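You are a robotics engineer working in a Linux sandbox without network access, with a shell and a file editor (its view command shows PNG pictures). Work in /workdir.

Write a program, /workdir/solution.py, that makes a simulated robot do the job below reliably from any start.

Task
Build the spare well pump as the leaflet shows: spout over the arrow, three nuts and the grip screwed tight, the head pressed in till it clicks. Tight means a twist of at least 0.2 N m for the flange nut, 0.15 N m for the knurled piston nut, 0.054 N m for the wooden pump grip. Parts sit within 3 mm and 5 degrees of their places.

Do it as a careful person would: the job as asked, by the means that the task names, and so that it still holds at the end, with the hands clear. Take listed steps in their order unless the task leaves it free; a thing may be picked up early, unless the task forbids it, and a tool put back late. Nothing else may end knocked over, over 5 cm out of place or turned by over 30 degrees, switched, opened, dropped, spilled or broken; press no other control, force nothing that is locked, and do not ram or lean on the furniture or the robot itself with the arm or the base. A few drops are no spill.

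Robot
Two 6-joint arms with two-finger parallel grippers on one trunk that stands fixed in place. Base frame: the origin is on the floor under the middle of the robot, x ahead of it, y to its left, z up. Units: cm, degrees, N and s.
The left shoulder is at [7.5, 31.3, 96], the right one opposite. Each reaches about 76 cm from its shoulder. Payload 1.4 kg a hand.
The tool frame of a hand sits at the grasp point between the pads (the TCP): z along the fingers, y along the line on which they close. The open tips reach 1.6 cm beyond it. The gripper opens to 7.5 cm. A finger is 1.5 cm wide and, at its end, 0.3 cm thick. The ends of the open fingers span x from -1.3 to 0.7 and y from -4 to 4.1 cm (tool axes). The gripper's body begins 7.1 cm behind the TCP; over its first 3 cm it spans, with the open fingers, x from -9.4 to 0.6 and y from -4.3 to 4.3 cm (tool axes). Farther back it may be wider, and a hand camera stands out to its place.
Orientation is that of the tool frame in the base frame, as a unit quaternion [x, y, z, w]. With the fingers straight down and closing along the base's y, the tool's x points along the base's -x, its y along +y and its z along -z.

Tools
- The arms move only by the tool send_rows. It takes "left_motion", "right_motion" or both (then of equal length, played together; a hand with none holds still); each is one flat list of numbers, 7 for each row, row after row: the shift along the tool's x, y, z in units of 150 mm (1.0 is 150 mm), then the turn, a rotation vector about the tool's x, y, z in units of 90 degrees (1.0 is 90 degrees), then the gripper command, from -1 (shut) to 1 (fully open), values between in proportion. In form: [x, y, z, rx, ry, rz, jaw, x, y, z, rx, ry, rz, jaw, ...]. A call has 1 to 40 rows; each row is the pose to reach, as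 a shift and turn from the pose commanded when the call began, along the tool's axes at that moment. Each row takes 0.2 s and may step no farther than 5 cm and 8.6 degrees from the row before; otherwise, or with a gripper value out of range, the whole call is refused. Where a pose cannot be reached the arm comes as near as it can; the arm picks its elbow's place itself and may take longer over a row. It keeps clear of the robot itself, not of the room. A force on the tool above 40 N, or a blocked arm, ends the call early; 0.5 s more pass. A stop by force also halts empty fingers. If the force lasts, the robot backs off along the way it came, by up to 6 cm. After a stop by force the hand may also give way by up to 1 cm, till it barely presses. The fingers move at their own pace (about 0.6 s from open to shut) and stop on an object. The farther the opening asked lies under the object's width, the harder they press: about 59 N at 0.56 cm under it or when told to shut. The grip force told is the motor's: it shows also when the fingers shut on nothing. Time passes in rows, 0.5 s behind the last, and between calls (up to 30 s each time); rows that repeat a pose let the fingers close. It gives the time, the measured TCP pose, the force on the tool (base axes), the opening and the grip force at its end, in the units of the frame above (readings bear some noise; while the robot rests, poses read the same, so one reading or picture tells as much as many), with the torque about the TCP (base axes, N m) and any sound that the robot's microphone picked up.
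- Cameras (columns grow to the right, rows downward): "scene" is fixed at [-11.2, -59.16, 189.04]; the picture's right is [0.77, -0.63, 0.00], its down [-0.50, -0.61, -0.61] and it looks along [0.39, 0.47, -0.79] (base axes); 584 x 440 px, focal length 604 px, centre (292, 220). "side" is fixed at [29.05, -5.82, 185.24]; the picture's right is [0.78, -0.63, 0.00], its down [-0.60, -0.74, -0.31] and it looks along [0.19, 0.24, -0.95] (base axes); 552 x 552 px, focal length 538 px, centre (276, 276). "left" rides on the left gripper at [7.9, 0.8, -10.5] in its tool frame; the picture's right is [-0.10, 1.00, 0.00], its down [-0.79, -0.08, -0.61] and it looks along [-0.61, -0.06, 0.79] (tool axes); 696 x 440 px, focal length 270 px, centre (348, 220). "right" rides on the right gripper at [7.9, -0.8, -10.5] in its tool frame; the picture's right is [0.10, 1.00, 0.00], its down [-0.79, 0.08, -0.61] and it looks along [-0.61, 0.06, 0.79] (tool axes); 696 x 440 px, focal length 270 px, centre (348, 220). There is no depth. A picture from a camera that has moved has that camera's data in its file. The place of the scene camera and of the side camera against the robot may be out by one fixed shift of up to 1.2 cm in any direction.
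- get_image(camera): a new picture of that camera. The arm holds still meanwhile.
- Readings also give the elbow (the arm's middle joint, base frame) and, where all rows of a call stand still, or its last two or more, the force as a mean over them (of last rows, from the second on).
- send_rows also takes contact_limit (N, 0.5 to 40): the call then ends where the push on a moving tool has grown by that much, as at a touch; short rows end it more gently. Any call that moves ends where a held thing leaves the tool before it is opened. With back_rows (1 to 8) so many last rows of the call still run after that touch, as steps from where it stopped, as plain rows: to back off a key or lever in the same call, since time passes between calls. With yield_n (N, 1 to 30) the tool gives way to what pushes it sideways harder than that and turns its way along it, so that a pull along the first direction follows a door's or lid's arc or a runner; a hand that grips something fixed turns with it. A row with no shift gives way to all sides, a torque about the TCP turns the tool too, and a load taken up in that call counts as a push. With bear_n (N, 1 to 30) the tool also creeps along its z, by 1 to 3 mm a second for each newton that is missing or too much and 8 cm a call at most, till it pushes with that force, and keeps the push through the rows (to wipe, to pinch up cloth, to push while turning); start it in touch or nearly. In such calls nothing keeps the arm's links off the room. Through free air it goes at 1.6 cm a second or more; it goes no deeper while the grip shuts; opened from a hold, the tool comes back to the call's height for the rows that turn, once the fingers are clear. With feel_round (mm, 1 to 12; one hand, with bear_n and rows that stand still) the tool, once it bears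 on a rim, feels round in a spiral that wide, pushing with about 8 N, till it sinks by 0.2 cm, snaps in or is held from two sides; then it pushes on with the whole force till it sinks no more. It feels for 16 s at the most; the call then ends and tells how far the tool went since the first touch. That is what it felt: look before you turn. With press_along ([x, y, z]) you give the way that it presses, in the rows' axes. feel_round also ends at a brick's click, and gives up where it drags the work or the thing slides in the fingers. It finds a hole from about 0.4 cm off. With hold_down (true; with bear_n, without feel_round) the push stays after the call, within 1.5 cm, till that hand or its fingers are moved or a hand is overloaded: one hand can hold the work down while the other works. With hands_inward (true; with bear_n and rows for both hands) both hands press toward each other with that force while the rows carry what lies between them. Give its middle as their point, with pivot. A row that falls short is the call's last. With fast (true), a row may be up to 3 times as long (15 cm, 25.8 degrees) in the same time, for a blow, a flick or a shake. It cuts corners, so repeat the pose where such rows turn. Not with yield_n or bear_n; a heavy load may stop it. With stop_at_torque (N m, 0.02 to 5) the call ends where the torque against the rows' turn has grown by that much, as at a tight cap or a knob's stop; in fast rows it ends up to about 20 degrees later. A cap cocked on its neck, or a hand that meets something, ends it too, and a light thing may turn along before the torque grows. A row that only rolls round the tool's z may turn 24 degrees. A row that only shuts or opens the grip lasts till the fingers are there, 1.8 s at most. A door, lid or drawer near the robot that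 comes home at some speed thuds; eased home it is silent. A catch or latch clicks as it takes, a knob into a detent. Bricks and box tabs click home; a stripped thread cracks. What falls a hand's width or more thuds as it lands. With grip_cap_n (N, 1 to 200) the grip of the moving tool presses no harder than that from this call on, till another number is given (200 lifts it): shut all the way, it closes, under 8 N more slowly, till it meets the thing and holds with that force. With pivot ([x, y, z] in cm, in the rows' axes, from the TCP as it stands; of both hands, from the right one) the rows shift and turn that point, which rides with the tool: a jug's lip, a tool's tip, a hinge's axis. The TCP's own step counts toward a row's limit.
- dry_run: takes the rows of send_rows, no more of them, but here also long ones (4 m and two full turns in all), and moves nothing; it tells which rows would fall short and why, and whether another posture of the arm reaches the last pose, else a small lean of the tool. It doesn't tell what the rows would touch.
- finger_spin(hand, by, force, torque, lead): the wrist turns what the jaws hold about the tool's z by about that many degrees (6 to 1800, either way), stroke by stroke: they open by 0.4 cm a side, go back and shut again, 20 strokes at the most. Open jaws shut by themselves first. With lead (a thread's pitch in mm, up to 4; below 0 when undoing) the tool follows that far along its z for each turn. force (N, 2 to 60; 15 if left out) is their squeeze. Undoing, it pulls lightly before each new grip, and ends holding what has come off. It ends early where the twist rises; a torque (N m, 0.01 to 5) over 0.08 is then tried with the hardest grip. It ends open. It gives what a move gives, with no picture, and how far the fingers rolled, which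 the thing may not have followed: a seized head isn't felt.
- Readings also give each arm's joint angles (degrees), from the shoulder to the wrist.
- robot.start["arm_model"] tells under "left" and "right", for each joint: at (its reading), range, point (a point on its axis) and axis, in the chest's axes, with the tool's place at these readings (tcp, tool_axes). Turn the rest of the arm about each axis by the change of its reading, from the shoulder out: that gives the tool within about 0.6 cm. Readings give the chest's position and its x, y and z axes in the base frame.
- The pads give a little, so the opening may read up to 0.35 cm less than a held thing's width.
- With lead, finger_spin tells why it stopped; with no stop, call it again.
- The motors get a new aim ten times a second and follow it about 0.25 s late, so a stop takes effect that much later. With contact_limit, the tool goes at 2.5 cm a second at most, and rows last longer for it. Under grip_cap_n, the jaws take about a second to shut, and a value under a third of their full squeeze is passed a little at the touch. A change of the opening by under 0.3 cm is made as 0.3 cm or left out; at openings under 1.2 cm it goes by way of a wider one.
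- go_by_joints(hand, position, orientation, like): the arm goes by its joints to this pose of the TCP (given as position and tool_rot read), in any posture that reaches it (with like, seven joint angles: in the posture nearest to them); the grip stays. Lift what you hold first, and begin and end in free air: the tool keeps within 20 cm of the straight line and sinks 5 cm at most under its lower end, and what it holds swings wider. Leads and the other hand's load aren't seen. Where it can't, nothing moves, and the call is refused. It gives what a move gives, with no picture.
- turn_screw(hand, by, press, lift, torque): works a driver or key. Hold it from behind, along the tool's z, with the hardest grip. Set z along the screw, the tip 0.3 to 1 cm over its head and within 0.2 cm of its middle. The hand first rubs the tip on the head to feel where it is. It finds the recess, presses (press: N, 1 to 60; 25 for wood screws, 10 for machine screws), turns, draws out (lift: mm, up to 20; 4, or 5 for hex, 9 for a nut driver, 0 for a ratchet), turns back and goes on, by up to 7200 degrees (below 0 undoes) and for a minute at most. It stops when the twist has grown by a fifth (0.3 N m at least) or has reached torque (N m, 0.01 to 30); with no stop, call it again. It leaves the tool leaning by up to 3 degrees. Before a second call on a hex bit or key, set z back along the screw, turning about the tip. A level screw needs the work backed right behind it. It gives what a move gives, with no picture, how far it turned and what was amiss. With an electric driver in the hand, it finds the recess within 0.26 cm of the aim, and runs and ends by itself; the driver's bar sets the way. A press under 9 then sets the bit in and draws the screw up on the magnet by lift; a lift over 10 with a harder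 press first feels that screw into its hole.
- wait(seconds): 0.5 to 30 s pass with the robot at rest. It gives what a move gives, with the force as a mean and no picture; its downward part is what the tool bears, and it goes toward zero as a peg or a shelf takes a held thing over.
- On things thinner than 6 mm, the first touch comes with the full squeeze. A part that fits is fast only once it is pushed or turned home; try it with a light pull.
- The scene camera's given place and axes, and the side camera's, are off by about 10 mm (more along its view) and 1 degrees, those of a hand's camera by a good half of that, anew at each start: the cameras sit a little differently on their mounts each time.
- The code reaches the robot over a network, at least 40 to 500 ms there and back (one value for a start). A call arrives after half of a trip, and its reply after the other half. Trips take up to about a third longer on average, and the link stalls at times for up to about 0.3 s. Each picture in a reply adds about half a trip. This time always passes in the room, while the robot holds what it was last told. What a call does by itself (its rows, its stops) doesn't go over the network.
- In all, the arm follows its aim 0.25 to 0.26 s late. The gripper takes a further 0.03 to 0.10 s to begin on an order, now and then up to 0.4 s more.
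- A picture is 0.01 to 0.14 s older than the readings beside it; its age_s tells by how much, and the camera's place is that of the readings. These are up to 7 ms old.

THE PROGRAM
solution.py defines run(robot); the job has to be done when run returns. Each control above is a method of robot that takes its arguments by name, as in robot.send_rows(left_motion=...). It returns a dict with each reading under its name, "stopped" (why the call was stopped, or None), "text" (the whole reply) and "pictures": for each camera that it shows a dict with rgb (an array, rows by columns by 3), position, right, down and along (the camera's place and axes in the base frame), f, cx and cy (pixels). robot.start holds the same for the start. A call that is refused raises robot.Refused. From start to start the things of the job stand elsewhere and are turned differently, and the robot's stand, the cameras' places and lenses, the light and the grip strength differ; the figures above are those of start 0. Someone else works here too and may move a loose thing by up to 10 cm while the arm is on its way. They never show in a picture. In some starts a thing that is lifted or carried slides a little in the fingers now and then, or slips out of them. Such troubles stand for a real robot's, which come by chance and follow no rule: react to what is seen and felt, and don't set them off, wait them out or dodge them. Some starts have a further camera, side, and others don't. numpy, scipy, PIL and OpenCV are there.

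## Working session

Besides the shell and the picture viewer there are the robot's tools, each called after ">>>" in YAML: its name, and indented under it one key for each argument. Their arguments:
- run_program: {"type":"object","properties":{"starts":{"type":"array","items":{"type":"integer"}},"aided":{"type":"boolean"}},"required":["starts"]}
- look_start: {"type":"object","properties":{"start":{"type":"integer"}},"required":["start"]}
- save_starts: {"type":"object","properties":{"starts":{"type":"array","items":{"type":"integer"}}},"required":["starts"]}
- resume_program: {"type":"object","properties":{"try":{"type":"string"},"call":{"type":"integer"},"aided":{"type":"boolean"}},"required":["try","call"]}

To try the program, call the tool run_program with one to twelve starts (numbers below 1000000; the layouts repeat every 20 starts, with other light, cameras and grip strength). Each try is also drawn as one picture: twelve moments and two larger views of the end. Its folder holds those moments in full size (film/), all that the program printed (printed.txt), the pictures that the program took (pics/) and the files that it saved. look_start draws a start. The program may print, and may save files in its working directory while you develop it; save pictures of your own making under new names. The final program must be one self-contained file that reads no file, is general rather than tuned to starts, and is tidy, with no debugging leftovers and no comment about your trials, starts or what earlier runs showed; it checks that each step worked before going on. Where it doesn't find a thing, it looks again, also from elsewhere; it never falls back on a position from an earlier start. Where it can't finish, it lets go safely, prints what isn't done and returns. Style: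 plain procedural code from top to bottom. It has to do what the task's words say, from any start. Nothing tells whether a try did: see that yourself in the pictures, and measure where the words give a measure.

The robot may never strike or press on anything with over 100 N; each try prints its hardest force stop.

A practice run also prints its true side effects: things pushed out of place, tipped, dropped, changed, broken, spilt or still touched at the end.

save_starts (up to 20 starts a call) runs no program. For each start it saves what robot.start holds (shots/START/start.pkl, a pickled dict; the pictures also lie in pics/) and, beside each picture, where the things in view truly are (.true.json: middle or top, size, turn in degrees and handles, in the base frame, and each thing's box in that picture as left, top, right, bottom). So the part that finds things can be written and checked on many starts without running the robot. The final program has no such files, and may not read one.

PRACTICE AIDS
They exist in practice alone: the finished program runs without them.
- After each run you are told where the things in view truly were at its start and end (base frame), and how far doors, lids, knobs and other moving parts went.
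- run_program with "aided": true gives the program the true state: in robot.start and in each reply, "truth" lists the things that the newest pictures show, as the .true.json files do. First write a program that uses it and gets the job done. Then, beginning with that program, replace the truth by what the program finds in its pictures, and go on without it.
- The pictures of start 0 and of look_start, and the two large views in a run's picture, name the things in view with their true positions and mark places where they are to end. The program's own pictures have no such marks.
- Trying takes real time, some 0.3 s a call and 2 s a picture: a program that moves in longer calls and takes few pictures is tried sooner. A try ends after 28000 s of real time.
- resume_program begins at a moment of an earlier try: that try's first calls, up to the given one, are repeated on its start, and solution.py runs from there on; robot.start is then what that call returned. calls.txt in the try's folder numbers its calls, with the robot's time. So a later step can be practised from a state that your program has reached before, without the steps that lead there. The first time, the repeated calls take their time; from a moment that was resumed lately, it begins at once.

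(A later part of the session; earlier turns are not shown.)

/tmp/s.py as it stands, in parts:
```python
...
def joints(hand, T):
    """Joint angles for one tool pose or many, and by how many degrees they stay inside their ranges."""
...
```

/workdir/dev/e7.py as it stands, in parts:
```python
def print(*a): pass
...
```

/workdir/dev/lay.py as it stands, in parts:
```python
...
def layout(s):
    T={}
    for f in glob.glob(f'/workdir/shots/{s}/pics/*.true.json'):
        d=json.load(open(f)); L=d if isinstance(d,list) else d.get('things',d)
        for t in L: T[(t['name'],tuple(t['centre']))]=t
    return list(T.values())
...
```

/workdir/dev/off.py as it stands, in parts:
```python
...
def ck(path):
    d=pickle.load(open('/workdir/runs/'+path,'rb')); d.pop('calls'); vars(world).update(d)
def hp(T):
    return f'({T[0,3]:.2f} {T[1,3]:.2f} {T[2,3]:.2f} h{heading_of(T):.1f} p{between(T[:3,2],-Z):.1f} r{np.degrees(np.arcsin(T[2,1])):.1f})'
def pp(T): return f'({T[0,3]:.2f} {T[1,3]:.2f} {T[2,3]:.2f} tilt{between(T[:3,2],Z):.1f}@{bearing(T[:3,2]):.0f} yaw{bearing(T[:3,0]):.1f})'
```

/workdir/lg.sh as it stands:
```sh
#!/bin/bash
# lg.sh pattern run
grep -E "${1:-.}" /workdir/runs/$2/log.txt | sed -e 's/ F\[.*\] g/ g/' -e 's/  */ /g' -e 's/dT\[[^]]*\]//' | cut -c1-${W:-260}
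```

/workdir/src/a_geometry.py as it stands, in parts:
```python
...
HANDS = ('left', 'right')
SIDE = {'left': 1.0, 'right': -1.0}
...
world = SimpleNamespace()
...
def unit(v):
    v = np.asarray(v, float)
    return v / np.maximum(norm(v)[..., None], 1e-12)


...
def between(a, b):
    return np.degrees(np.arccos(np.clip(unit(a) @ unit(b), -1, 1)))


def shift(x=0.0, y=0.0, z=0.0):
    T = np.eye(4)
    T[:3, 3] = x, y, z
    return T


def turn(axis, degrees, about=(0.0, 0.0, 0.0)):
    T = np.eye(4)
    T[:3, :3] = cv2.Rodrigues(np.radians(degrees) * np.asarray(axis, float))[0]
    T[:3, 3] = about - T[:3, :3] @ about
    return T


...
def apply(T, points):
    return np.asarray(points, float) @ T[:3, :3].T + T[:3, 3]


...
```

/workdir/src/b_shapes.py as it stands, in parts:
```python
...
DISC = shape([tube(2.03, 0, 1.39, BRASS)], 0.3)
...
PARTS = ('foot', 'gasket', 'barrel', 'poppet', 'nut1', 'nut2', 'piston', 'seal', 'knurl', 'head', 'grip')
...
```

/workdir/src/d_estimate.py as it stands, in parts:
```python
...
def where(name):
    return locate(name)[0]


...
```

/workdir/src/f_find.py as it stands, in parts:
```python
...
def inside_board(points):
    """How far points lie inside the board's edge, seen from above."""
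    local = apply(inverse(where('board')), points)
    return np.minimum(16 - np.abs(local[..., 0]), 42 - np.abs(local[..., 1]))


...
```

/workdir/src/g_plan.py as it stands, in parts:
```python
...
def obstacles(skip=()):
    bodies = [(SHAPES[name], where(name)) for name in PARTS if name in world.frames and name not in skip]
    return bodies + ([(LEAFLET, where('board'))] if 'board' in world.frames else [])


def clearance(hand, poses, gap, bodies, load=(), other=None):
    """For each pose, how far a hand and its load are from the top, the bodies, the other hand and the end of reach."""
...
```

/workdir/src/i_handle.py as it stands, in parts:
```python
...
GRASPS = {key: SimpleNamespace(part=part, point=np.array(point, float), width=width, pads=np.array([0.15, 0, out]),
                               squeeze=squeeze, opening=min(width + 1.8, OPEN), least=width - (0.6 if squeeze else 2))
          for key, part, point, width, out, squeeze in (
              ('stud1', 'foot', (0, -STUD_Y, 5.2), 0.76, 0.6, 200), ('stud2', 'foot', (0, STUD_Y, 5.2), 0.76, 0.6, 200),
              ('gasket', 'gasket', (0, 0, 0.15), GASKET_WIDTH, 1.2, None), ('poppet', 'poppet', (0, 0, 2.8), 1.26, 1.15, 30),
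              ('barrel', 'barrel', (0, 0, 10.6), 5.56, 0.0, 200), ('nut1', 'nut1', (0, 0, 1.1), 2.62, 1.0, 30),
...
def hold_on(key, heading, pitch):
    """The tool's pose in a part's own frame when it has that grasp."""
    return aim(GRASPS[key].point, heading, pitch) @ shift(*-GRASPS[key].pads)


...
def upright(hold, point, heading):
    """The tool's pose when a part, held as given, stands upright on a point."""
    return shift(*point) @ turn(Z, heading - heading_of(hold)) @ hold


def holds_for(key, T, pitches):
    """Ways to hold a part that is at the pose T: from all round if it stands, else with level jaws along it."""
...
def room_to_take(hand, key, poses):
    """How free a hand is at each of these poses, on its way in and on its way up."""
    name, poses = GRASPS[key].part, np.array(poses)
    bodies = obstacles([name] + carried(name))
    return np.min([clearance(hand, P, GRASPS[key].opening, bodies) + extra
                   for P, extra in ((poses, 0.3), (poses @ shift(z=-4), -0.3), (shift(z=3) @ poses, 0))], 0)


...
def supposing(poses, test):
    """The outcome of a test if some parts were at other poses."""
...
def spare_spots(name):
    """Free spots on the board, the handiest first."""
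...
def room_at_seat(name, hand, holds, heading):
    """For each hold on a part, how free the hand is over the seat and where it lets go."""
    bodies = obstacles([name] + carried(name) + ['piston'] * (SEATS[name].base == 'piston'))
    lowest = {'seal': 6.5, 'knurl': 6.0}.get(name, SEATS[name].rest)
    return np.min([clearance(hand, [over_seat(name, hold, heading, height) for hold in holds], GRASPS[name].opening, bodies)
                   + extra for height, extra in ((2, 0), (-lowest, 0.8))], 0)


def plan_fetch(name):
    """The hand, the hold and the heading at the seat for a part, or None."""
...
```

```bash
cd /workdir; cat src/l_*.py src/m_*.py; cat dev/off.py
```

```text
# ---------------------------------------------------------------- the steps of the leaflet

def sits_right(name):
    return on_seat(name) and depth_of(name) > SEATS[name].home - 0.25 and between(where(name)[:3, 2], Z) < 5


def lay_in(name):
    """Lowers the gasket, the poppet or the barrel onto the foot."""
    if sits_right(name):
        park_both()
        watch('left', entry(name))
        expect(name, look('left'))
    else:
        hand, heading = bring_in(name)
        go(hand, held_at(name, heading, 0.5 * (name == 'gasket') - SEATS[name].home), step=0.4)
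        let_go(hand, 'foot')
        if name == 'gasket':
            seat(name, SEATS[name].home, (0.1, 0.1, 0.1, 0.5, 0.5, 1))
        else:
            loosen(name, (0.1, 0.1, 0.3, 1, 1, 1))
        expect(name, *look_both(hand))
    if not sits_right(name):
        raise Trouble(f'the {name} does not sit right')
    world.covered |= {'gasket': {'gasket'}, 'barrel': {'poppet'}}.get(name, set())


def put_on_nut(name):
    if where('nut1')[1, 3] < where('nut2')[1, 3] and not on_seat('nut1') and not on_seat('nut2'):
        left, right = where('nut2'), where('nut1')
        lay('nut1', left)
        lay('nut2', right)
    if not on_seat(name):
        hand, _ = bring_in(name)
        let_go(hand, 'foot')
        find_on_seat(name, [picture(hand) for hand in HANDS])


def tighten_nuts():
    jobs = {hand: find_strokes(hand, name, (60, 65, 55, 50, 45)) for hand, name in zip(HANDS, ('nut1', 'nut2'))}
    for group in [jobs] if not world.failures['tighten the flange nuts'] else [{hand: jobs[hand]} for hand in HANDS]:
        run_down(group)
        for hand, job in group.items():
            tighten(hand, job, 0.28)


def lower_piston(hand, heading):
    go(hand, held_at('piston', heading, 0.2 - SEATS['piston'].home), step=0.6)
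    slacken(hand)
    look_both(hand)
    if depth_of('piston') < SEATS['piston'].home - 1:
        raise Trouble('the piston does not go down the barrel')
    let_go(hand, 'barrel')
    seat('piston', SEATS['piston'].home, (0.15, 0.15, 0.03, 0.5, 0.5, 0.1))
    world.covered |= set(carried('piston'))
    expect('piston', *look_both(hand))


def insert_piston():
    lower_piston(*bring_in('piston'))


def thread_on(name):
    """Lets the seal or the knurled nut down the rod as far as the barrel's mouth, and lets it slide on from there."""
    if not on_seat(name) or depth_of(name) < 8:
        hand, heading = bring_in(name)
        go(hand, upright(inverse(world.frames[name].T), entry('piston') + 0.3 * Z, heading), step=0.4)
        look_at_seat(hand, name)
        if not on_seat(name):
            raise Trouble(f'the {name} is not on the rod')
        if depth_of(name) > 5:
            go(hand, upright(inverse(world.frames[name].T), entry('piston') - 0.3 * Z, heading), step=0.2)
        else:
            go(hand, where(hand), step=0.4)
        let_go(hand, 'piston')
        piston_may_lean()
        if depth_of(name) < 6 and all(shows(name, view) for view in look_both(hand)):
            raise Trouble(f'the {name} does not slide down the rod')
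    seat(name, SEATS[name].rest, (0.05, 0.05, 0.1, 1, 1, 0.1))
    world.covered.add(name)
    world.misses[name] = 0
    look_both('left')


def raise_piston(hand, height):
    heading = heading_of(where(hand))
    go(hand, held_at('piston', heading, height), step=0.8)
    settle(hand, shift(z=height + depth_of('piston')) @ where(hand), [world.grasp[hand].pads], 0.25, 1.0)
    slacken(hand)
    if height < 0:
        centre('piston')


def tighten_knurl():
    """Runs the nut down while a hand holds the rod, and tightens it while a hand holds the piston's disc."""
    take_from('right', 'piston', 70, 85)
    raise_piston('right', -0.9)
    watch('left', apply(where('piston'), (0, 0, 3)))
    look_both('right')
    world.covered -= {'seal', 'knurl'}
    view = picture('left')
    find_on_seat('knurl', [view])
    expect('seal', view)
    run_down({'left': find_strokes('left', 'knurl', (90, 80))})
    withdraw('left')
    raise_piston('right', 2.6)
    look_both('right')
    take_from('left', 'disc', -65, 90)
    job = find_strokes('right', 'knurl', (80, 90, 70))
    begin_strokes('right', job)
    tighten('right', job, 0.2)
    return_piston()


def return_piston():
    """Lets the piston that a hand holds back down the barrel."""
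    hand = world.frames['piston'].parent
    if world.grasp[hand] is GRASPS['disc']:
        hand = OTHER[hand]
        take_from(hand, 'piston', -60 * SIDE[hand], 85)
    heading = heading_of(where(hand))
    watch(OTHER[hand], entry('piston'))
    if not on_seat('piston'):
        enter(hand, 'piston', heading)
    lower_piston(hand, heading)


def press_head():
    hand, heading = bring_in('head')

    def over_mouth(height):
        return upright(inverse(world.frames['head'].T), entry('piston') + height * Z, heading)

    if depth_of('head') < 5.5:
        go(hand, over_mouth(0.5), step=0.4)
        watch(OTHER[hand], entry('piston'))
        for _ in range(2):
            look_at_seat(hand, 'head')
            settle(hand, over_mouth(0.3), holes('head'), 0.06)
        world.clicked = False
        go(hand, over_mouth(-0.5), step=0.15)
    for force in (12, 19, 25, 29, 33):
        if not world.clicked:
            push(hand, [(over_mouth(-0.5), entry('piston'), -force * Z)])
    push(hand, [(over_mouth(-0.5), entry('piston'), 0 * Z)])
    let_go(hand, 'barrel')
    loosen('head', (0.1, 0.1, 0.3, 1, 1, 0))
    expect('head', *look_both(hand))
    if not world.clicked or depth_of('head') < SEATS['head'].home - 0.25 or between(where('head')[:3, 2], Z) > 4:
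        raise Trouble('the head has not clicked home')


def twist_grip(hand, holder):
    """Bears down on the grip and turns it against the held rod; gives the twist that this takes."""
    T, point, felt = where(hand), where('grip')[:3, 3], []
    for force in (0, 14):
        if force:
            shut_on(holder, GRASPS['neck'], 200)
        for angle in (0, -12, -24):
            push(hand, [(turn(Z, angle, point) @ T, point, -force * Z)])
        felt.append(twist_on(hand, 'grip'))
        set_jaws(holder, GRASPS['neck'].width + 1.4, 2)
        push(hand, [(turn(Z, angle, point) @ T, point, 0 * Z) for angle in (-24, 0)])
    return felt[1] - felt[0]


def square_grip(hand, job):
    """Turns the piston by its neck until the grip is in line with the studs."""
    middle, span = (job.first + job.last) / 2, job.last - job.first
    for _ in range(3):
        skew = np.clip((bearing(where('foot')[:3, 0]) - bearing(where('grip')[:3, 0]) + 90) % 180 - 90, -span, span)
        if abs(skew) < 3:
            break
        go(hand, stroke_pose(job, middle), job.gap)
        send({hand: sweep(hand, job, middle, middle - skew / 2, job.gap, 8)})
        set_jaws(hand, 0.0, 3)
        send({hand: sweep(hand, job, middle - skew / 2, middle + skew / 2, 0.0, 16)})
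        set_jaws(hand, job.gap, 2)
        world.frames['grip'].T = world.frames['grip'].T @ turn(Z, skew)
        loosen('grip', (0.1, 0.1, 0, 0, 0, 5))
        withdraw(hand)
        look(hand)


def screw_on_grip():
    """Holds the grip on the rod while the other hand turns the rod into it."""
    hand, heading = bring_in('grip')
    other = OTHER[hand]
    go(hand, held_at('grip', heading, -0.3 - max(depth_of('grip'), SEATS['grip'].rest)), step=0.15)
    look_at_seat(hand, 'grip')
    job = find_strokes(other, 'neck', (92, 85))
    job.first, job.last = job.last, job.first
    for degrees in (1900, 750, 750, 750):
        begin_strokes(other, job)
        for _ in range(degrees // (3 * (job.last - job.first))):
            three_strokes({other: job})
        go(other, stroke_pose(job, (job.first + job.last) / 2))
        twist = twist_grip(hand, other)
        withdraw(other)
        go(hand, held_at('grip', heading, -SEATS['grip'].home - 0.3), step=0.2)
        look_at_seat(hand, 'grip')
        if twist > 0.1 and depth_of('grip') > SEATS['grip'].home - 0.15:
            break
    else:
        raise Trouble('the grip does not get tight')
    let_go(hand, 'barrel')
    expect('grip', *look_both(hand))
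    park(hand)
    square_grip(other, job)


STEPS = [SimpleNamespace(label=label, part=part, action=action) for label, part, action in (
    ('bring the foot within reach', 'foot', place_foot),
    ('lay the gasket on', 'gasket', partial(lay_in, 'gasket')),
    ('put the poppet in', 'poppet', partial(lay_in, 'poppet')),
    ('set the barrel on', 'barrel', partial(lay_in, 'barrel')),
    ('put the first flange nut on', 'nut1', partial(put_on_nut, 'nut1')),
    ('put the second flange nut on', 'nut2', partial(put_on_nut, 'nut2')),
    ('tighten the flange nuts', 'barrel', tighten_nuts),
    ('put the piston in', 'piston', insert_piston),
    ('put the seal on', 'seal', partial(thread_on, 'seal')),
    ('put the knurled nut on', 'knurl', partial(thread_on, 'knurl')),
    ('tighten the knurled nut', 'knurl', tighten_knurl),
    ('press the head in', 'head', press_head),
    ('screw the grip on', 'grip', screw_on_grip))]


# ---------------------------------------------------------------- the survey

# Two sets of places to look from, for the left hand: point, heading, pitch and opening.
LOOKOUTS = ((((30, 10, 106), 0, 18, 0.0), ((34, 15, 100), 35, 10, OPEN), ((38, 28, 100), 0, 15, 0.0),
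             ((36, 22, 101), -65, 18, OPEN)),
            (((36, 44, 99), -25, 20, OPEN), ((44, 30, 98), -35, 25, 0.0), ((30, 20, 98), -10, 0, OPEN),
             ((38, 8, 102), -15, 25, 0.0)))


def arrow_shows(T, views):
    """How much lighter than the plate the place of the white arrow is, if the foot is at the pose T."""
    arrow, plate = (apply(T, level([(3.8, -y), (3.8, y), (4.3, -y / 2), (4.3, y / 2)], 1.45)) for y in (0.4, 4))
    score = 0
    for view in views:
        seen = in_picture(view, arrow) & ~hidden(view.T[:3, 3], arrow, view.hands + [(SHAPES['foot'], T)])
        light, dark = (view.tone[sample(view.tone, project(view, points)[0])].min(1) for points in (arrow, plate))
        score += (light[seen] - np.median(dark) - 0.12).sum()
    return score


def face_foot(views, earlier):
    """Turns the foot's model, which fits either way round, as it was earlier or else as its arrow shows."""
    ways = where('foot'), where('foot') @ turn(Z, 180)
    lay('foot', max(ways, key=lambda T: arrow_shows(T, views) if earlier is None else T[:3, 0] @ earlier[:3, 0]))


def seam_shows(T, view):
    """How sharply the picture changes where the knurled half begins, if the nut is at the pose T."""
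    rings = apply(T, [circle(1.2, z) for z in np.linspace(1.04, 1.29, 6)])
    seen = ~hidden(view.T[:3, 3], apply(T, circle(1.25, 1.29)), view.hands + obstacles() + [(SHAPES['board'], where('board'))])
    tones = cv2.remap(view.tone, project(view, rings)[0].astype(np.float32), None, cv2.INTER_LINEAR)
    return norm(np.diff(tones, axis=0))[:, seen].sum()


def face_knurl():
    """Looks closely at the lying knurled nut, whose model fits either way round, and turns that as its seam shows."""
    middle = apply(where('knurl'), MARKS['knurl'][1])
    hand = 'left' if middle[1] > 0 else 'right'
    watch(hand, middle)
    view = look(hand)
    expect('knurl', view)
    ways = where('knurl'), where('knurl') @ shift(z=2.58) @ turn(X, 180)
    lay('knurl', max(ways, key=lambda T: seam_shows(T, view)))
    digest(view)


def look_round():
    views = []
    park_both()
    for hand, s in SIDE.items():
        for (x, y, z), heading, pitch, gap in LOOKOUTS[world.surveys % 2]:
            T = aim((x, y * s, z), heading * s, pitch)
            if find_way(hand, T, OPEN):
                travel(hand, T, gap)
                views.append(picture(hand))
        park(hand)
    world.surveys += 1
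    return views


def is_lost(name, reports):
    if name not in world.frames:
        return True
    verdicts = [report[name] for report in reports if name in report and not report[name].vague]
    missed = sum(v.size for v in verdicts if poor(v)) > sum(v.size for v in verdicts if not poor(v))
    return (any if world.frames[name].parent is None else all)((missed, world.misses[name] >= MISSES))


def survey(views):
    """Finds the board and every part that isn't where it was last seen."""
    if 'board' not in world.frames:
        if not any(find_board(view) for view in views):
            raise Trouble('the board is not to be seen')
        for hand in HANDS:
            find_lens(hand, [view for view in views if view.hand == hand])
    things_may_slide(2)
    reports, earlier = digest_again(views), where('foot') if 'foot' in world.frames else None
    for view in views:
        paint(view)
    for group in (LARGE_PARTS, LARGE_PARTS, SMALL_PARTS):
        lost = [name for name in group if is_lost(name, reports)]
        lost = [name for name in lost if 'foot' not in lost or name not in carried('foot')]
        found = search(lost, views)
        if 'foot' in found:
            digest_again(views)
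            face_foot(views, earlier)
        elif 'foot' in lost:
            raise Trouble('the foot is not to be seen')
        for name in group:
            world.misses[name] = MISSES if name in lost and name not in found and not on_seat(name, 1.5) else 0
            if name in found:
                world.covered.discard(name)
                world.done = [step for step in world.done if step.part != name or name == 'foot' and on_seat('barrel')]
            elif on_seat(name, 1.5) and (world.frames[name].parent is None or name in lost):
                seat(name, SEATS[name].rest, (0.1, 0.1, 0.2, 1, 1, 5))
        reports = digest_again(views) if lost else reports
    for name in ('gasket', 'grip'):
        if name in world.frames:
            world.racks.setdefault(name, where(name))


# ---------------------------------------------------------------- the job

def free_hands():
    """Opens empty hands, and leaves what the others hold on its seat or on the board."""
    for hand in HANDS:
        if hand not in world.grasp and where(hand)[2, 3] < 97 and world.jaw[hand] < OPEN:
            set_jaws(hand, max(world.gap[hand] + 1.4, world.jaw[hand]), 2, grip_cap_n=200)
            withdraw(hand)
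    for hand, grasp in list(world.grasp.items()):
        if grasp.part == 'piston' and (carried('piston') or on_seat('piston')):
            return_piston()
        elif on_seat(grasp.part):
            let_go(hand, SEATS[grasp.part].base)
        else:
            set_down(hand)


def begin(robot):
    world.robot, world.reply = robot, robot.start
    start_filter(robot.start)
    world.sent, world.jaw = dict(world.read), dict.fromkeys(HANDS, OPEN)
    world.trim = {hand: np.eye(4) for hand in HANDS}
    world.grasp, world.misses, world.failures, world.done = {}, Counter(), Counter(), []
    world.racks, world.track = {}, []
    world.surveys, world.clicked = 0, False


def work():
    """Goes through the steps; after a trouble it frees the hands, looks round and takes the step up again."""
    unsure = not world.surveys
    while len(world.done) < len(STEPS):
        step = next(step for step in STEPS if step not in world.done)
        needed = PARTS if step is STEPS[0] else ('foot', step.part)
        try:
            if unsure or any(world.misses[name] >= MISSES for name in needed):
                free_hands()
                survey(look_round())
                for name in needed:
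                    if world.misses[name] >= MISSES:
                        raise Trouble(f'the {name} is not to be seen')
                if where('knurl')[2, 2] < 0.5 and not world.misses['knurl']:
                    face_knurl()
                unsure = False
            else:
                step.action()
                world.done.append(step)
        except (Trouble, world.robot.Refused) as trouble:
            print(f'While trying to {step.label}: {trouble}.')
            world.failures[step.label] += 1
            unsure = True
            if world.failures[step.label] > 5:
                return


def run(robot):
    begin(robot)
    work()
    for closing in (free_hands, park_both):
        try:
            closing()
        except (Trouble, robot.Refused) as trouble:
            print(f'While clearing the hands: {trouble}.')
    left = [step.label for step in STEPS if step not in world.done]
    print('Not done: ' + '; '.join(left) + '.' if left else 'The pump is built.')
import pickle,glob,sys,os,time
def load(*parts):
    return '\n'.join(open(f).read() for p in parts for f in sorted(glob.glob(f'/workdir/src/{p}*.py')))
exec(compile(load('[a-z]'),'sol','exec'))
np.set_printoptions(precision=2, suppress=True, linewidth=180)
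TN={'pump foot':'foot','rubber gasket':'gasket','brass poppet':'poppet','pump barrel':'barrel','pump piston':'piston','leather seal':'seal','flange nut':'nut','knurled piston nut':'knurl','pump head':'head','wooden pump grip':'grip','pump board':'board'}
MID={'foot':(-0.7,0,3.2),'gasket':(0,0,.15),'poppet':(0,0,1.62),'barrel':(2.65,0,6.22),'piston':(0,0,8.25),'seal':(0,0,.7),'nut':(0,0,.8),'knurl':(0,0,1.3),'head':(0,0,1.38),'grip':(0,0,1.94),'board':(0,0,0)}
def truth_poses(L):
    out={}
    for t in L:
        n=TN[t['name']]; T=shift(*t['centre'])@turn(Z,t['yaw']-90)@shift(*-np.array(MID[n]))
        if n=='nut':
            n='nut1' if 'nut1' not in out or norm(out['nut1'][0][:3,3]-T[:3,3])<0.5 else 'nut2'
        out[n]=(T,t.get('tilt',0))
    if 'head' in out and 'gasket' in out and 'board' not in out:
        G=out['gasket'][0]; B=G@shift(-10,29,-0.8); out['board']=(B,0)
    if 'board' in out and out['board'][0][0,0]<0: out['board']=(out['board'][0]@turn(Z,180),0)
    return out
def draw(view,names=None,k=2,gamma=1):
    im=cv2.resize((view.rgb[:,:,::-1]**gamma*255).astype(np.uint8),None,fx=k,fy=k,interpolation=cv2.INTER_CUBIC)
    bodies=scene_bodies({})
    for (body,T),(idx,o) in zip(bodies,visible_edges(view,bodies,bodies)):
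        if body is CARRIAGE or not len(idx): continue
        for u in trace(view,body,T,idx).pixels: cv2.circle(im,tuple(((u+0.5)*k-0.5).round().astype(int)),0 if k<3 else 1,(0,255,0),-1)
    return im[::-1,::-1].copy()
def rep(r): return ' '.join(f'{n}:{v.size:.0f}/{v.met:.2f}/{v.tint:.2f}' for n,v in r.items())
def shot(f):
    hand,state,pic=pickle.load(open(f,'rb')); pic['rgb']=cv2.imdecode(pic['rgb'],1); return hand,pickle.loads(state),pic
def ck(path):
    d=pickle.load(open('/workdir/runs/'+path,'rb')); d.pop('calls'); vars(world).update(d)
def hp(T):
    return f'({T[0,3]:.2f} {T[1,3]:.2f} {T[2,3]:.2f} h{heading_of(T):.1f} p{between(T[:3,2],-Z):.1f} r{np.degrees(np.arcsin(T[2,1])):.1f})'
def pp(T): return f'({T[0,3]:.2f} {T[1,3]:.2f} {T[2,3]:.2f} tilt{between(T[:3,2],Z):.1f}@{bearing(T[:3,2]):.0f} yaw{bearing(T[:3,0]):.1f})'
```

```bash
cd /workdir; ls runs/053_start0 | grep ck_; ls runs/053_start19 | grep ck_; W=200 ./lg.sh "^(>>>>|!!!!|==|>> (reach|set_down|lay|drag))" 053_start0 | head -70; cat dev/mock.py | head -80; cat dev/mall.sh
```

```text
ck_s0.pkl
ck_s1.pkl
ck_s2.pkl
ck_s3.pkl
ck_s4.pkl
ck_survey1.pkl
ck_survey2.pkl
ck_s0.pkl
ck_s1.pkl
ck_s2.pkl
ck_s3.pkl
ck_s4.pkl
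ck_s5.pkl
ck_s6.pkl
ck_survey1.pkl
ck_survey2.pkl
>> lay foot (67.69 14.94 73.20 tilt0.0@0 yaw180.0)
>> lay head (65.62 -19.14 73.20 tilt0.0@0 yaw0.0)
>> lay grip (52.55 -17.42 73.23 tilt0.0@0 yaw180.0)
>> lay barrel (67.08 43.95 73.20 tilt0.0@0 yaw180.0)
>> lay gasket (51.24 43.58 74.05 tilt0.0@0 yaw-1.5)
>> lay foot (67.53 14.77 73.24 tilt0.1@-158 yaw-179.7)
>> lay knurl (46.24 12.41 73.20 tilt0.0@0 yaw0.0)
>> lay nut1 (54.06 11.86 73.20 tilt0.0@0 yaw0.0)
>> lay nut2 (54.62 16.99 73.20 tilt0.0@0 yaw0.0)
>> lay poppet (52.95 25.50 73.20 tilt0.0@0 yaw0.0)
>> lay piston (48.75 -5.19 73.20 tilt0.0@0 yaw0.0)
>> lay seal (72.86 -24.59 73.20 tilt0.0@0 yaw0.0)
== survey1 call 20 t 35 real 66
>>>> bring the foot within reach
>> reach left piston (48.66 -5.20 88.48 h0.4 p70.0 r-0.0)
>> set_down left piston
>> lay piston (58.72 51.67 73.19 tilt0.0@0 yaw0.1)
>> reach left knurl (45.55 12.32 75.97 h9.3 p50.1 r0.0)
>> set_down left knurl
>> lay knurl (48.93 21.65 73.19 tilt0.0@0 yaw-69.5)
>> reach left nut1 (53.40 11.81 75.07 h-0.4 p50.0 r-0.0)
>> set_down left nut1
>> lay nut1 (58.96 31.63 73.17 tilt0.0@0 yaw0.2)
>> reach left nut2 (54.09 16.80 75.06 h21.8 p50.0 r-0.1)
>> set_down left nut2
>> lay nut2 (48.99 29.19 73.18 tilt0.0@0 yaw-80.1)
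>> drag stud2 [-9.59 -7.22 -0. ] left foot (67.64 14.76 73.22 tilt0.4@175 yaw-179.9) guess (60.80 6.93 73.22 tilt0.4@150 yaw155.5)
>> reach left stud2 (67.20 8.31 78.85 h-19.9 p60.3 r0.1)
>> lay foot (61.34 7.75 73.22 tilt0.3@156 yaw162.1)
>> drag stud1 [-10.87 -4.77 0. ] left foot (60.80 8.10 73.23 tilt0.2@152 yaw161.5) guess (53.67 3.21 73.23 tilt0.2@-175 yaw-165.5)
>> reach left stud1 (62.63 14.50 78.98 h-28.5 p40.2 r0.0)
>> lay foot (54.58 4.03 73.24 tilt0.2@136 yaw-167.1)
>> drag stud2 [-3.81 -1.43 0. ] left foot (54.30 4.25 73.25 tilt0.1@162 yaw-166.6) guess (51.92 2.99 73.25 tilt0.1@150 yaw-179.3)
>> reach left stud2 (55.60 -2.00 79.01 h-36.6 p40.1 r0.0)
>> lay foot (52.32 3.15 73.28 tilt0.0@-108 yaw-178.6)
== s0 call 136 t 223 real 464
>>>> lay the gasket on
>> reach left gasket (51.54 43.29 75.26 h89.9 p24.8 r-0.1)
== s1 call 173 t 274 real 571
>>>> put the poppet in
>> reach left poppet (52.54 25.45 77.01 h2.5 p39.9 r0.2)
== s2 call 206 t 320 real 656
>>>> set the barrel on
>> reach left barrel (67.60 43.74 83.90 h10.4 p55.0 r0.0)
== s3 call 247 t 376 real 743
>>>> put the first flange nut on
>> reach left nut1 (58.31 31.69 75.04 h1.4 p50.1 r0.1)
== s4 call 286 t 428 real 839
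>>>> put the second flange nut on
>> reach left nut2 (48.88 29.87 75.09 h-67.1 p50.0 r-0.2)
>> set_down left nut2
>> lay nut2 (56.53 29.19 73.16 tilt0.0@0 yaw-9.9)
>> reach left nut2 (56.13 29.00 75.04 h-10.1 p50.0 r0.0)
>> set_down left nut2
>> lay nut2 (56.56 29.19 73.16 tilt0.0@0 yaw0.0)
>> reach left nut2 (56.19 29.06 75.04 h1.1 p50.0 r-0.0)
>> set_down left nut2
>> lay nut2 (56.54 29.20 73.16 tilt0.0@0 yaw-0.3)
!!!! Trouble('no hand can bring the nut2 to its place') ['put_on_nut', 'bring_in', 'fetch']
== survey2 call 356 t 545 real 1013
>>>> put the second flange nut on
>> reach left nut2 (55.97 29.20 75.04 h0.1 p50.0 r0.0)
>> set_down left nut2
>> lay nut2 (56.46 29.21 73.16 tilt0.0@0 yaw0.1)
>> reach left nut2 (55.96 29.12 75.03 h1.4 p50.0 r-0.0)
>> set_down left nut2
>> lay nut2 (56.43 29.21 73.16 tilt0.0@0 yaw-0.2)
>> reach left nut2 (55.99 29.01 75.03 h0.8 p50.0 r-0.0)
>> set_down left nut2
>> lay nut2 (56.40 29.21 73.16 tilt0.0@0 yaw0.0)
exec(open('/workdir/dev/off.py').read())
from lay import layout
import traceback
class Refused(Exception): pass
class Fake:
    Refused=Refused
    def __init__(s,st):
        s.start=st; s.T={h:read_pose(st,h) for h in HANDS}; s.gap=dict.fromkeys(HANDS,7.5); s.t=0; s.calls=0; s.looks=0; s.low=9
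    def send_rows(s,**k):
        s.calls+=1; r=dict(stopped=None,text='')
        for h in HANDS:
            m=k.get(h+'_motion')
            if m:
                m=np.array(m).reshape(-1,7)
                if len(m)>40: raise Refused('too many rows')
                prev=np.eye(4); f=3 if k.get('fast') else 1
                for row in m:
                    P=pose(row[:6]*(15,15,15,90,90,90)); d=step_of(inverse(prev)@P); prev=P
                    if norm(d[:3])>5*f or norm(d[3:])>8.6*f or abs(row[6])>1: raise Refused(f'step {d}')
                    room=joints(h,s.T[h]@P)[1]
                    if room<-1: print('   out of reach',h,hp(s.T[h]@P),room); r['text']+='out of reach'; break
                    last=P
                s.T[h]=s.T[h]@last if room>=-1 else s.T[h]; g=(m[-1,6]+1)/2*7.5; n=len(m)
                w=world.grasp[h].width if h in world.grasp else getattr(s,'expect_w',{}).get(h,0)
                s.gap[h]=max(g,w-0.15) if not (h in world.grasp and world.grasp[h].part=='gasket') else g
        s.t+=0.2*n+0.7
        for h in HANDS:
            r[h+'_position']=s.T[h][:3,3]; r[h+'_tool_rot']=Rotation.from_matrix(s.T[h][:3,:3]).as_quat(); r[h+'_finger_gap']=s.gap[h]
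            r[h+'_grip_force']=6; r[h+'_force']=[0,0,0]; r[h+'_wrist_torque']=[0,0,0.35 if s.gap[h]<0.05 else 0]
        return r
ARM_GUESS[:]=0; GIVE[:]=0
good=SimpleNamespace(size=100,met=1,tint=1,vague=False)
class All(dict):
    def __contains__(s,k): return True
    def __getitem__(s,k): return good
    def get(s,k): return good
def look(hand):
    world.robot.looks+=1; world.robot.t+=0.6; return SimpleNamespace(report=All(),hand=hand)
picture=look
def find_foot(hand,guess,stud): lay('foot',guess); world.robot.looks+=1
def find_on_seat(name,views): seat(name,SEATS[name].rest,np.ones(6)*0.1)
_shut=shut_on
def shut_on(hand,grasp,squeeze):
    world.robot.expect_w={hand:grasp.width}; _shut(hand,grasp,squeeze); world.robot.expect_w={}
_three=three_strokes
def three_strokes(jobs):
    _three(jobs)
    for j in jobs.values():
        if j.key!='neck': seat(j.key,min(depth_of(j.key)+(j.first-j.last)*3*0.85/360*0.15,SEATS[j.key].home),np.ones(6)*0.1)
def twist_grip(hand,holder,_f=twist_grip): _f(hand,holder); return 1
def push(hand,st,_f=push):
    world.clicked|=norm(st[0][2])>24; return _f(hand,st)
_sq=square_grip
def square_grip(h,j):
    _sq(h,j); MOVED.append('sq%.0f'%((bearing(where('foot')[:3,0])-bearing(where('grip')[:3,0])+90)%180-90))
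def wrap_log(name,fmt):
    f=globals()[name]
    def g(*a,**k):
        if V: print('     ',name,fmt(*a))
        return f(*a,**k)
    globals()[name]=g
V='-v' in sys.argv
wrap_log('reach',lambda h,k,hold:f'{h} {k} {hp(where(GRASPS[k].part)@hold)}')
wrap_log('drag',lambda k,w,h,hold:f'{k} {w} {h} foot {where("foot")[:2,3]} {bearing(where("foot")[:3,0]):.0f}')
wrap_log('begin_strokes',lambda h,j:f'{h} {j.key} {j.first} {j.last} p{between(j.hold[:3,2],-Z):.0f}')
_sd=set_down
def set_down(h,*a):
    n=world.grasp[h].part; _sd(h,*a); MOVED.append(n[:4]+'(%.0f,%.0f)'%tuple(where(n)[:2,3]))
    if V: print('      set_down',MOVED[-1])
_dr=drag
def drag(*a): _dr(*a); MOVED.append('D'+a[2][0])
MOVED=[]
wrap_log('park',lambda h,*a:h)
def setup(s):
    st=pickle.load(open(f'/workdir/shots/{s}/start.pkl','rb')); begin(Fake(st)); L=layout(s); TP=truth_poses(L)
    set_frame('board',None,TP['board'][0],np.zeros(6)); world.frames['board'].T[2,3]=BOARD_TOP
    for n in PARTS:
        T,tilt=TP[n]
        if tilt>50:
            t=[t for t in L if TN[t['name']]==n][0]; T=shift(*t['centre'])@turn(Z,185 if n=='knurl' else t['yaw'])@turn(Y,tilt)@shift(*-np.array(MID[n]))
#!/bin/bash
cd /workdir/dev; export OMP_NUM_THREADS=1
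(timeout 570 python mock.py 0 1 2 3 4 5 6 7 8 9 $@ > /tmp/m0.txt 2>&1 & timeout 570 python mock.py 10 11 12 13 14 15 16 17 18 19 $@ > /tmp/m1.txt 2>&1; wait); cat /tmp/m0.txt /tmp/m1.txt
```

```bash
cd /workdir/dev; cat > /tmp/t1.py <<'E'
exec(open('/workdir/dev/off.py').read())
ck('053_start0/ck_s4.pkl'); world.grasp={}
for n in PARTS: print(n, pp(where(n)), world.frames[n].parent)
t=time.time(); print(plan_fetch('nut2'), time.time()-t)
hold=upright(hold_on('nut2',0,50),(0,0,0),0)
sp=spare_spots('nut2'); print(len(sp))
t=time.time()
for i,spot in enumerate(sp):
    poses=np.array([shift(*spot)@turn(Z,a) for a in range(0,360,15)])
    f=room_to_take('left','nut2',poses@hold).max()
    ok=f>0.4 and supposing({'nut2':shift(*spot)},partial(plan_fetch,'nut2'))
    if ok or i%20==0: print(i,spot,round(f,2),ok and (ok[0],ok[2]),round(time.time()-t,1))
for hand in HANDS:
  print(hand,[ (hd,room_at_seat('nut2',hand,[hold_on('nut2',0,p) for p in (50,45,40,30)],hd*SIDE[hand]).round(1)) for hd in (-75,-55,-35,-15,5,25)])
E
python /tmp/t1.py; sed -n 80,120p mock.py
```

```text
foot (52.22 3.45 73.30 tilt0.2@154 yaw-177.7) None
gasket (52.18 3.45 76.81 tilt0.2@24 yaw-177.9) foot
barrel (52.17 3.49 77.12 tilt0.1@92 yaw-177.7) foot
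poppet (52.27 3.38 75.24 tilt0.8@75 yaw-48.5) foot
nut1 (51.98 10.08 78.71 tilt0.7@12 yaw-54.6) foot
nut2 (49.14 29.25 73.23 tilt0.2@22 yaw-77.1) None
piston (58.39 51.79 73.18 tilt0.2@-22 yaw-2.9) None
seal (72.83 -24.70 73.16 tilt0.1@3 yaw0.5) None
knurl (48.95 21.83 73.25 tilt0.2@90 yaw-65.6) None
head (65.60 -19.25 73.24 tilt0.6@114 yaw1.6) None
grip (52.63 -17.25 73.25 tilt0.5@-56 yaw-179.2) None
None 0.1561129093170166
208
0 [56.53 29.19 73.17] 0.94 None 0.1
20 [64.03 34.2  73.15] 0.92 None 2.4
40 [59.03 34.19 73.16] 0.93 None 4.6
60 [69.04 16.7  73.15] 0.92 None 6.3
80 [71.52 46.7  73.13] 0.9 None 8.0
87 [49.04 16.69 73.19] 0.96 ('right', 55.0) 8.5
95 [51.54 16.69 73.18] 0.86 ('right', 55.0) 8.9
100 [74.02 51.7  73.12] -6.09 False 8.9
120 [66.55 -8.3  73.18] -8.64 False 10.2
140 [61.54 14.2  73.17] 0.94 None 11.0
160 [ 59.05 -15.81  73.2 ] -4.86 False 11.4
180 [ 74.05 -15.8   73.17] -34.72 False 11.7
200 [74.05 -0.8  73.16] -15.97 False 11.8
left [(-75, array([-3.3, -2.9, -2.4, -1. ])), (-55, array([-2.8, -2.9, -2.7, -1.8])), (-35, array([-1.9, -2. , -2.3, -2.3])), (-15, array([-1.1, -0.8, -0.9, -0.8])), (5, array([-0.2, -0.3, -0.3, -0.3])), (25, array([ 0.6,  0.2, -2. , -6.5]))]
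right [(-75, array([2. , 2. , 1.8, 0.6])), (-55, array([ 2. ,  1.8,  1.2, -0. ])), (-35, array([ 1.2,  0.6,  0.1, -0.9])), (-15, array([ 0.2, -0.1, -0.4, -0.5])), (5, array([-0.4, -0.5, -0.4, -0.7])), (25, array([-1.5, -1.4, -1.3, -1.8]))]
            t=[t for t in L if TN[t['name']]==n][0]; T=shift(*t['centre'])@turn(Z,185 if n=='knurl' else t['yaw'])@turn(Y,tilt)@shift(*-np.array(MID[n]))
            if n=='piston' and inside_board(T[:3,3])>inside_board(apply(T,(0,0,16))) and '-f' in sys.argv: T=turn(Z,180,t['centre'])@T
        elif tilt>5:
            c=apply(T,MID[n]); loc=apply(inverse(TP['board'][0]),c); out=TP['board'][0][:3,:3]@(np.array([np.sign(loc[0]),0,0]) if 16-abs(loc[0])<42-abs(loc[1]) else np.array([0,np.sign(loc[1]),0]))
            T=turn(np.cross(Z,out),tilt,c)@T
        lay(n,T)
    world.racks={n:where(n) for n in ('gasket','grip')}; world.surveys=1
if __name__=='__main__':
  last=int(os.environ.get('N',99))
  for s in [int(a) for a in sys.argv[1:] if a.isdigit()] or range(20):
    MOVED.clear(); setup(s); t0=time.time(); out=[]
    try:
        step=STEPS[0]; park_both()
        for step in STEPS[:last]:
            t=world.robot.t
            if V: print('  ',step.label)
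            step.action(); out.append(round(world.robot.t-t))
        park_both(); print(s,'ok',*MOVED,f"foot {where('foot')[:2,3]} {bearing(where('foot')[:3,0]):.0f} t{world.robot.t:.0f} calls {world.robot.calls} looks {world.robot.looks} cpu {time.time()-t0:.0f}",flush=True)
    except (Trouble,Refused) as e:
        print(s,'FAIL',*MOVED,step.label,e,[f.name for f in traceback.extract_tb(e.__traceback__)[1:]],f"foot {where('foot')[:2,3]} {bearing(where('foot')[:3,0]):.0f}",flush=True)
```

```bash
cd /workdir/dev; cat > /tmp/t2.py <<'E'
exec(open('/workdir/dev/off.py').read())
ck('053_start19/ck_s6.pkl'); world.grasp={}
for n in PARTS+('board',): print(n, pp(where(n)), world.frames[n].parent)
T = where('piston')
rim, point = apply(T, unit(T[2, :3] * (-1, -1, 0)) * 2.03), apply(T, GRASPS['shank'].point)
print(rim,point, apply(T,(0,0,16.5)), inside_board(point), inside_board(rim))
arc = [turn(unit(np.cross(T[:3, 2], Z)), share * between(T[:3, 2], Z), rim) for share in np.linspace(0, 1, 16)]
shifts = [shift(*apply(A, point) - point) for A in arc]
shifts.append(shift(z=4) @ shifts[-1])
holds=np.array(holds_for('shank',T,()))
for hand in HANDS:
  for hold in holds:
    print(hand,hp(T@hold), room_to_take(hand,'shank',[T@hold]).round(1), joints(hand,T@hold)[0].round(0), np.array([clearance(hand, [S @ T @ hold], 1.0, obstacles(['piston']) + [(DISC, A @ T)])[0] for S, A in zip(shifts[1::3], arc[1::3] + arc[-1:])]).round(1))
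E
python /tmp/t2.py; cat lay.py | head -30; python - <<'E'
import sys; sys.path.insert(0,'/workdir/dev')
from lay import layout
for s in (9,19):
    for t in layout(s):
        if 'piston' in t['name']: print(s,t)
E
```

```text
foot (50.95 5.09 73.29 tilt0.0@-179 yaw174.8) None
gasket (50.99 5.01 76.79 tilt0.2@29 yaw174.5) foot
barrel (50.98 5.08 77.11 tilt0.1@172 yaw174.7) foot
poppet (51.10 5.10 75.24 tilt1.0@-102 yaw10.9) foot
nut1 (51.56 11.69 77.87 tilt0.1@114 yaw-54.0) foot
nut2 (50.38 -1.51 77.87 tilt1.8@90 yaw5.6) foot
piston (60.24 -31.56 74.16 tilt96.1@-87 yaw102.6) None
seal (49.91 -13.98 73.27 tilt0.2@-83 yaw6.7) None
knurl (61.01 -13.54 73.19 tilt0.3@11 yaw-0.8) None
head (56.12 -20.17 73.25 tilt0.5@103 yaw-0.3) None
grip (43.12 -18.20 73.24 tilt0.2@-40 yaw-179.6) None
board (51.99 13.81 73.17 tilt0.1@12 yaw0.1) None
[ 60.23 -31.35  72.14] [ 60.67 -41.5   73.09] [ 60.96 -47.95  72.4 ] -13.329762258120489 -3.179096787759157
left (60.68 -41.65 74.04 h-87.5 p0.0 r-0.0) [-105.6] [-54.  89.  14.  78.  -0. -33.] [-104.7 -102.4  -98.4  -92.8  -86.3  -83.2]
left (60.67 -41.35 74.04 h92.5 p0.0 r0.0) [-87.6] [-51.  89.  14.  78.   0. 143.] [-86.7 -84.6 -80.8 -75.6 -69.4 -66.8]
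left (60.67 -41.48 74.05 h-87.5 p10.0 r-0.0) [-96.1] [-53.  88.  14.  70.  -6. -34.] [-95.6 -93.5 -89.5 -84.1 -77.8 -75. ]
left (60.67 -41.51 74.05 h92.5 p10.0 r0.0) [-98.] [-52.  88.  14.  86.   6. 145.] [-95.6 -93.5 -89.6 -84.2 -77.9 -75.1]
left (60.69 -41.81 74.00 h-87.5 p10.0 r-0.0) [-115.9] [-55.  89.  14.  85.   5. -32.] [-113.6 -111.2 -107.  -101.2  -94.6  -91.2]
left (60.66 -41.18 74.00 h92.5 p10.0 r0.0) [-78.6] [-50.  89.  14.  69.  -6. 143.] [-78.1 -76.  -72.2 -67.1 -61.2 -58.6]
left (60.67 -41.31 74.04 h-87.5 p20.0 r-0.0) [-87.1] [-52.  88.  14.  61. -11. -34.] [-86.6 -84.5 -80.6 -75.4 -69.2 -66.6]
left (60.68 -41.68 74.04 h92.5 p20.0 r0.0) [-108.4] [-53.  89.  14.  94.  11. 147.] [-104.6 -102.4  -98.4  -92.9  -86.4  -83.4]
left (60.69 -41.96 73.93 h-87.5 p20.0 r-0.0) [-125.9] [-56.  91.  14.  93.  10. -30.] [-122.2 -119.7 -115.2 -109.3 -102.4  -98.8]
left (60.65 -41.03 73.93 h92.5 p20.0 r0.0) [-70.5] [-48.  91.  14.  60. -12. 143.] [-70.1 -67.9 -64.1 -59.1 -53.3 -50.7]
left (60.66 -41.15 73.99 h-87.5 p30.0 r-0.0) [-78.3] [-51.  89.  14.  52. -17. -33.] [-77.8 -75.7 -71.9 -66.8 -60.8 -58.2]
left (60.69 -41.84 73.99 h92.5 p30.0 r0.0) [-118.7] [-54.  89.  14. 103.  16. 150.] [-113.6 -111.3 -107.1 -101.4  -94.8  -91.5]
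left (60.65 -41.00 73.92 h-87.5 p40.0 r-0.0) [-70.] [-50.  90.  14.  42. -23. -31.] [-69.6 -67.4 -63.5 -58.5 -52.6 -50. ]
left (60.70 -41.99 73.92 h92.5 p40.0 r0.0) [-128.6] [-55.  90.  14. 111.  20. 154.] [-122.4 -119.8 -115.5 -109.6 -102.8  -99.2]
left (60.65 -40.87 73.82 h-87.5 p50.0 r-0.0) [-62.4] [-48.  92.  14.  31. -29. -28.] [-62.1 -59.7 -55.8 -50.7 -45.  -42.2]
left (60.70 -42.13 73.82 h92.5 p50.0 r0.0) [-137.8] [-56.  92.  14. 120.  24. 159.] [-130.6 -127.9 -123.3 -117.2 -110.3 -106.4]
right (60.68 -41.65 74.04 h-87.5 p0.0 r-0.0) [-10.7] [-16.  88.  14.  78.  -0. -71.] [-9.7 -9.3 -8.6 -7.5 -6.1 -7.6]
right (60.67 -41.35 74.04 h92.5 p0.0 r0.0) [-4.6] [ -7.  88.  14.  78.   0. 100.] [-3.6 -3.8 -3.9 -4.1 -4.2 -6.7]
right (60.67 -41.48 74.05 h-87.5 p10.0 r-0.0) [-7.1] [-13.  87.  14.  76. -10. -74.] [-6.5 -6.4 -6.1 -5.6 -5.  -7. ]
right (60.67 -41.51 74.05 h92.5 p10.0 r0.0) [-7.4] [-10.  87.  14.  81.  10. 103.] [-6.  -6.  -5.7 -5.4 -4.8 -6.9]
right (60.69 -41.81 74.00 h-87.5 p10.0 r-0.0) [-15.] [-19.  89.  14.  81.   9. -68.] [-13.5 -12.7 -11.4  -9.7  -7.7  -8.5]
right (60.66 -41.18 74.00 h92.5 p10.0 r0.0) [-2.6] [ -4.  89.  14.  76. -10.  97.] [-2.1 -2.3 -2.8 -3.4 -4.2 -6.8]
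right (60.67 -41.31 74.04 h-87.5 p20.0 r-0.0) [-4.3] [-10.  87.  14.  74. -19. -77.] [-3.8 -4.  -4.2 -4.3 -4.4 -6.8]
right (60.68 -41.68 74.04 h92.5 p20.0 r0.0) [-11.2] [-14.  87.  14.  85.  19. 107.] [-9.1 -8.8 -8.2 -7.2 -6.  -7.6]
right (60.69 -41.96 73.93 h-87.5 p20.0 r-0.0) [-19.9] [-22.  91.  14.  84.  18. -65.] [-17.7 -16.5 -14.6 -12.3  -9.7  -9.8]
right (60.65 -41.03 73.93 h92.5 p20.0 r0.0) [-1.8] [ -1.  91.  14.  74. -20.  94.] [-1.3 -1.5 -2.2 -3.3 -4.6 -7.4]
right (60.66 -41.15 73.99 h-87.5 p30.0 r-0.0) [-2.2] [ -7.  88.  14.  73. -30. -79.] [-1.8 -2.2 -2.8 -3.5 -4.2 -7.1]
right (60.69 -41.84 73.99 h92.5 p30.0 r0.0) [-15.9] [-17.  88.  14.  89.  28. 112.] [-13.  -12.4 -11.3  -9.7  -7.8  -8.8]
right (60.65 -41.00 73.92 h-87.5 p40.0 r-0.0) [-1.1] [ -4.  89.  14.  72. -40. -82.] [-0.5 -1.  -2.  -3.3 -4.8 -7.9]
right (60.70 -41.99 73.92 h92.5 p40.0 r0.0) [-21.3] [-19.  89.  14.  94.  37. 118.] [-17.6 -16.6 -15.  -12.8 -10.2 -10.6]
right (60.65 -40.87 73.82 h-87.5 p50.0 r-0.0) [-1.2] [ -1.  91.  14.  71. -50. -85.] [-0.  -0.6 -1.9 -3.8 -6.  -9.4]
right (60.70 -42.13 73.82 h92.5 p50.0 r0.0) [-27.4] [-22.  91.  14. 101.  44. 125.] [-22.9 -21.5 -19.3 -16.5 -13.4 -13. ]
import json,glob,cv2,numpy as np
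def layout(s):
    T={}
    for f in glob.glob(f'/workdir/shots/{s}/pics/*.true.json'):
        d=json.load(open(f)); L=d if isinstance(d,list) else d.get('things',d)
        for t in L: T[(t['name'],tuple(t['centre']))]=t
    return list(T.values())
if __name__=='__main__':
  tiles=[]
  for s in range(20):
    L=layout(s); im=np.full((250,440,3),255,np.uint8); k=3.6
    P=lambda p:(int(220-(p[1]-3)*k),int(250-(p[0]-20)*k))
    hd=[t for t in L if t['name']=='pump head'][0]['centre']
    def rect(c,sz,yaw,col):
        a=np.radians(yaw); u=np.array([np.cos(a),np.sin(a)]); w=np.array([-u[1],u[0]])
        cv2.polylines(im,[np.array([P(np.array(c[:2])+i*u*sz[0]/2+j*w*sz[1]/2) for i,j in((1,1),(1,-1),(-1,-1),(-1,1))])],True,col,1); return w
    rect([hd[0]-4,hd[1]+34],[84,32],-90,(150,150,150))
    for t in L:
        n=t['name']
        if 'board' in n: continue
        if any(w in n for w in('foot','gasket','barrel','grip')) or t.get('tilt',0)>50:
            w=rect(t['centre'],t['size'],t['yaw'],(0,0,0))
            if 'foot' in n: cv2.arrowedLine(im,P(t['centre']),P(np.array(t['centre'][:2])-6*w),(0,0,255),1); cv2.putText(im,str(int(t['yaw']+90)),P(t['centre']),0,0.45,(255,0,0),1)
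            if t.get('tilt',0)>50: print(s,t)
        else:
            cv2.circle(im,P(t['centre']),int(t['size'][0]/2*k),(0,0,0),1)
        if not any(w in n for w in('foot','gasket','barrel','grip','head')): cv2.putText(im,{'brass poppet':'pop','flange nut':'n','knurled piston nut':'K','leather seal':'S','pump piston':'PIS'}[n],P(np.array(t['centre'][:2])+[1,-2]),0,0.4,(0,120,0),1)
    cv2.circle(im,P([49,2]),3,(0,0,255),-1)
    for b in (30,-30): cv2.circle(im,P([6,b]),int(54*k),(220,200,200),1)
    cv2.putText(im,str(s),(5,20),0,0.6,(0,0,255),2); tiles.append(im)
9 {'name': 'pump piston', 'centre': [47.1, -51.4, 73.2], 'size': [4.1, 4.1, 16.5], 'yaw': -166.0, 'tilt': 97, 'foot_top_z': [69.4, 76.9], 'box': [11, 224, 99, 247]}
9 {'name': 'knurled piston nut', 'centre': [27.6, -15.8, 73.3], 'size': [2.5, 2.5, 2.6], 'yaw': 134.0, 'tilt': 0, 'foot_top_z': [72.0, 74.6], 'box': [168, 90, 198, 116]}
19 {'name': 'pump piston', 'centre': [59.3, -40.1, 73.2], 'size': [4.1, 4.1, 16.5], 'yaw': 147.0, 'tilt': 96, 'foot_top_z': [70.0, 76.5], 'box': [42, 231, 120, 253]}
19 {'name': 'knurled piston nut', 'centre': [59.8, -14.0, 74.5], 'size': [2.5, 2.5, 2.6], 'yaw': 121.0, 'tilt': 0, 'foot_top_z': [73.2, 75.8], 'box': [190, 236, 210, 255]}
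```

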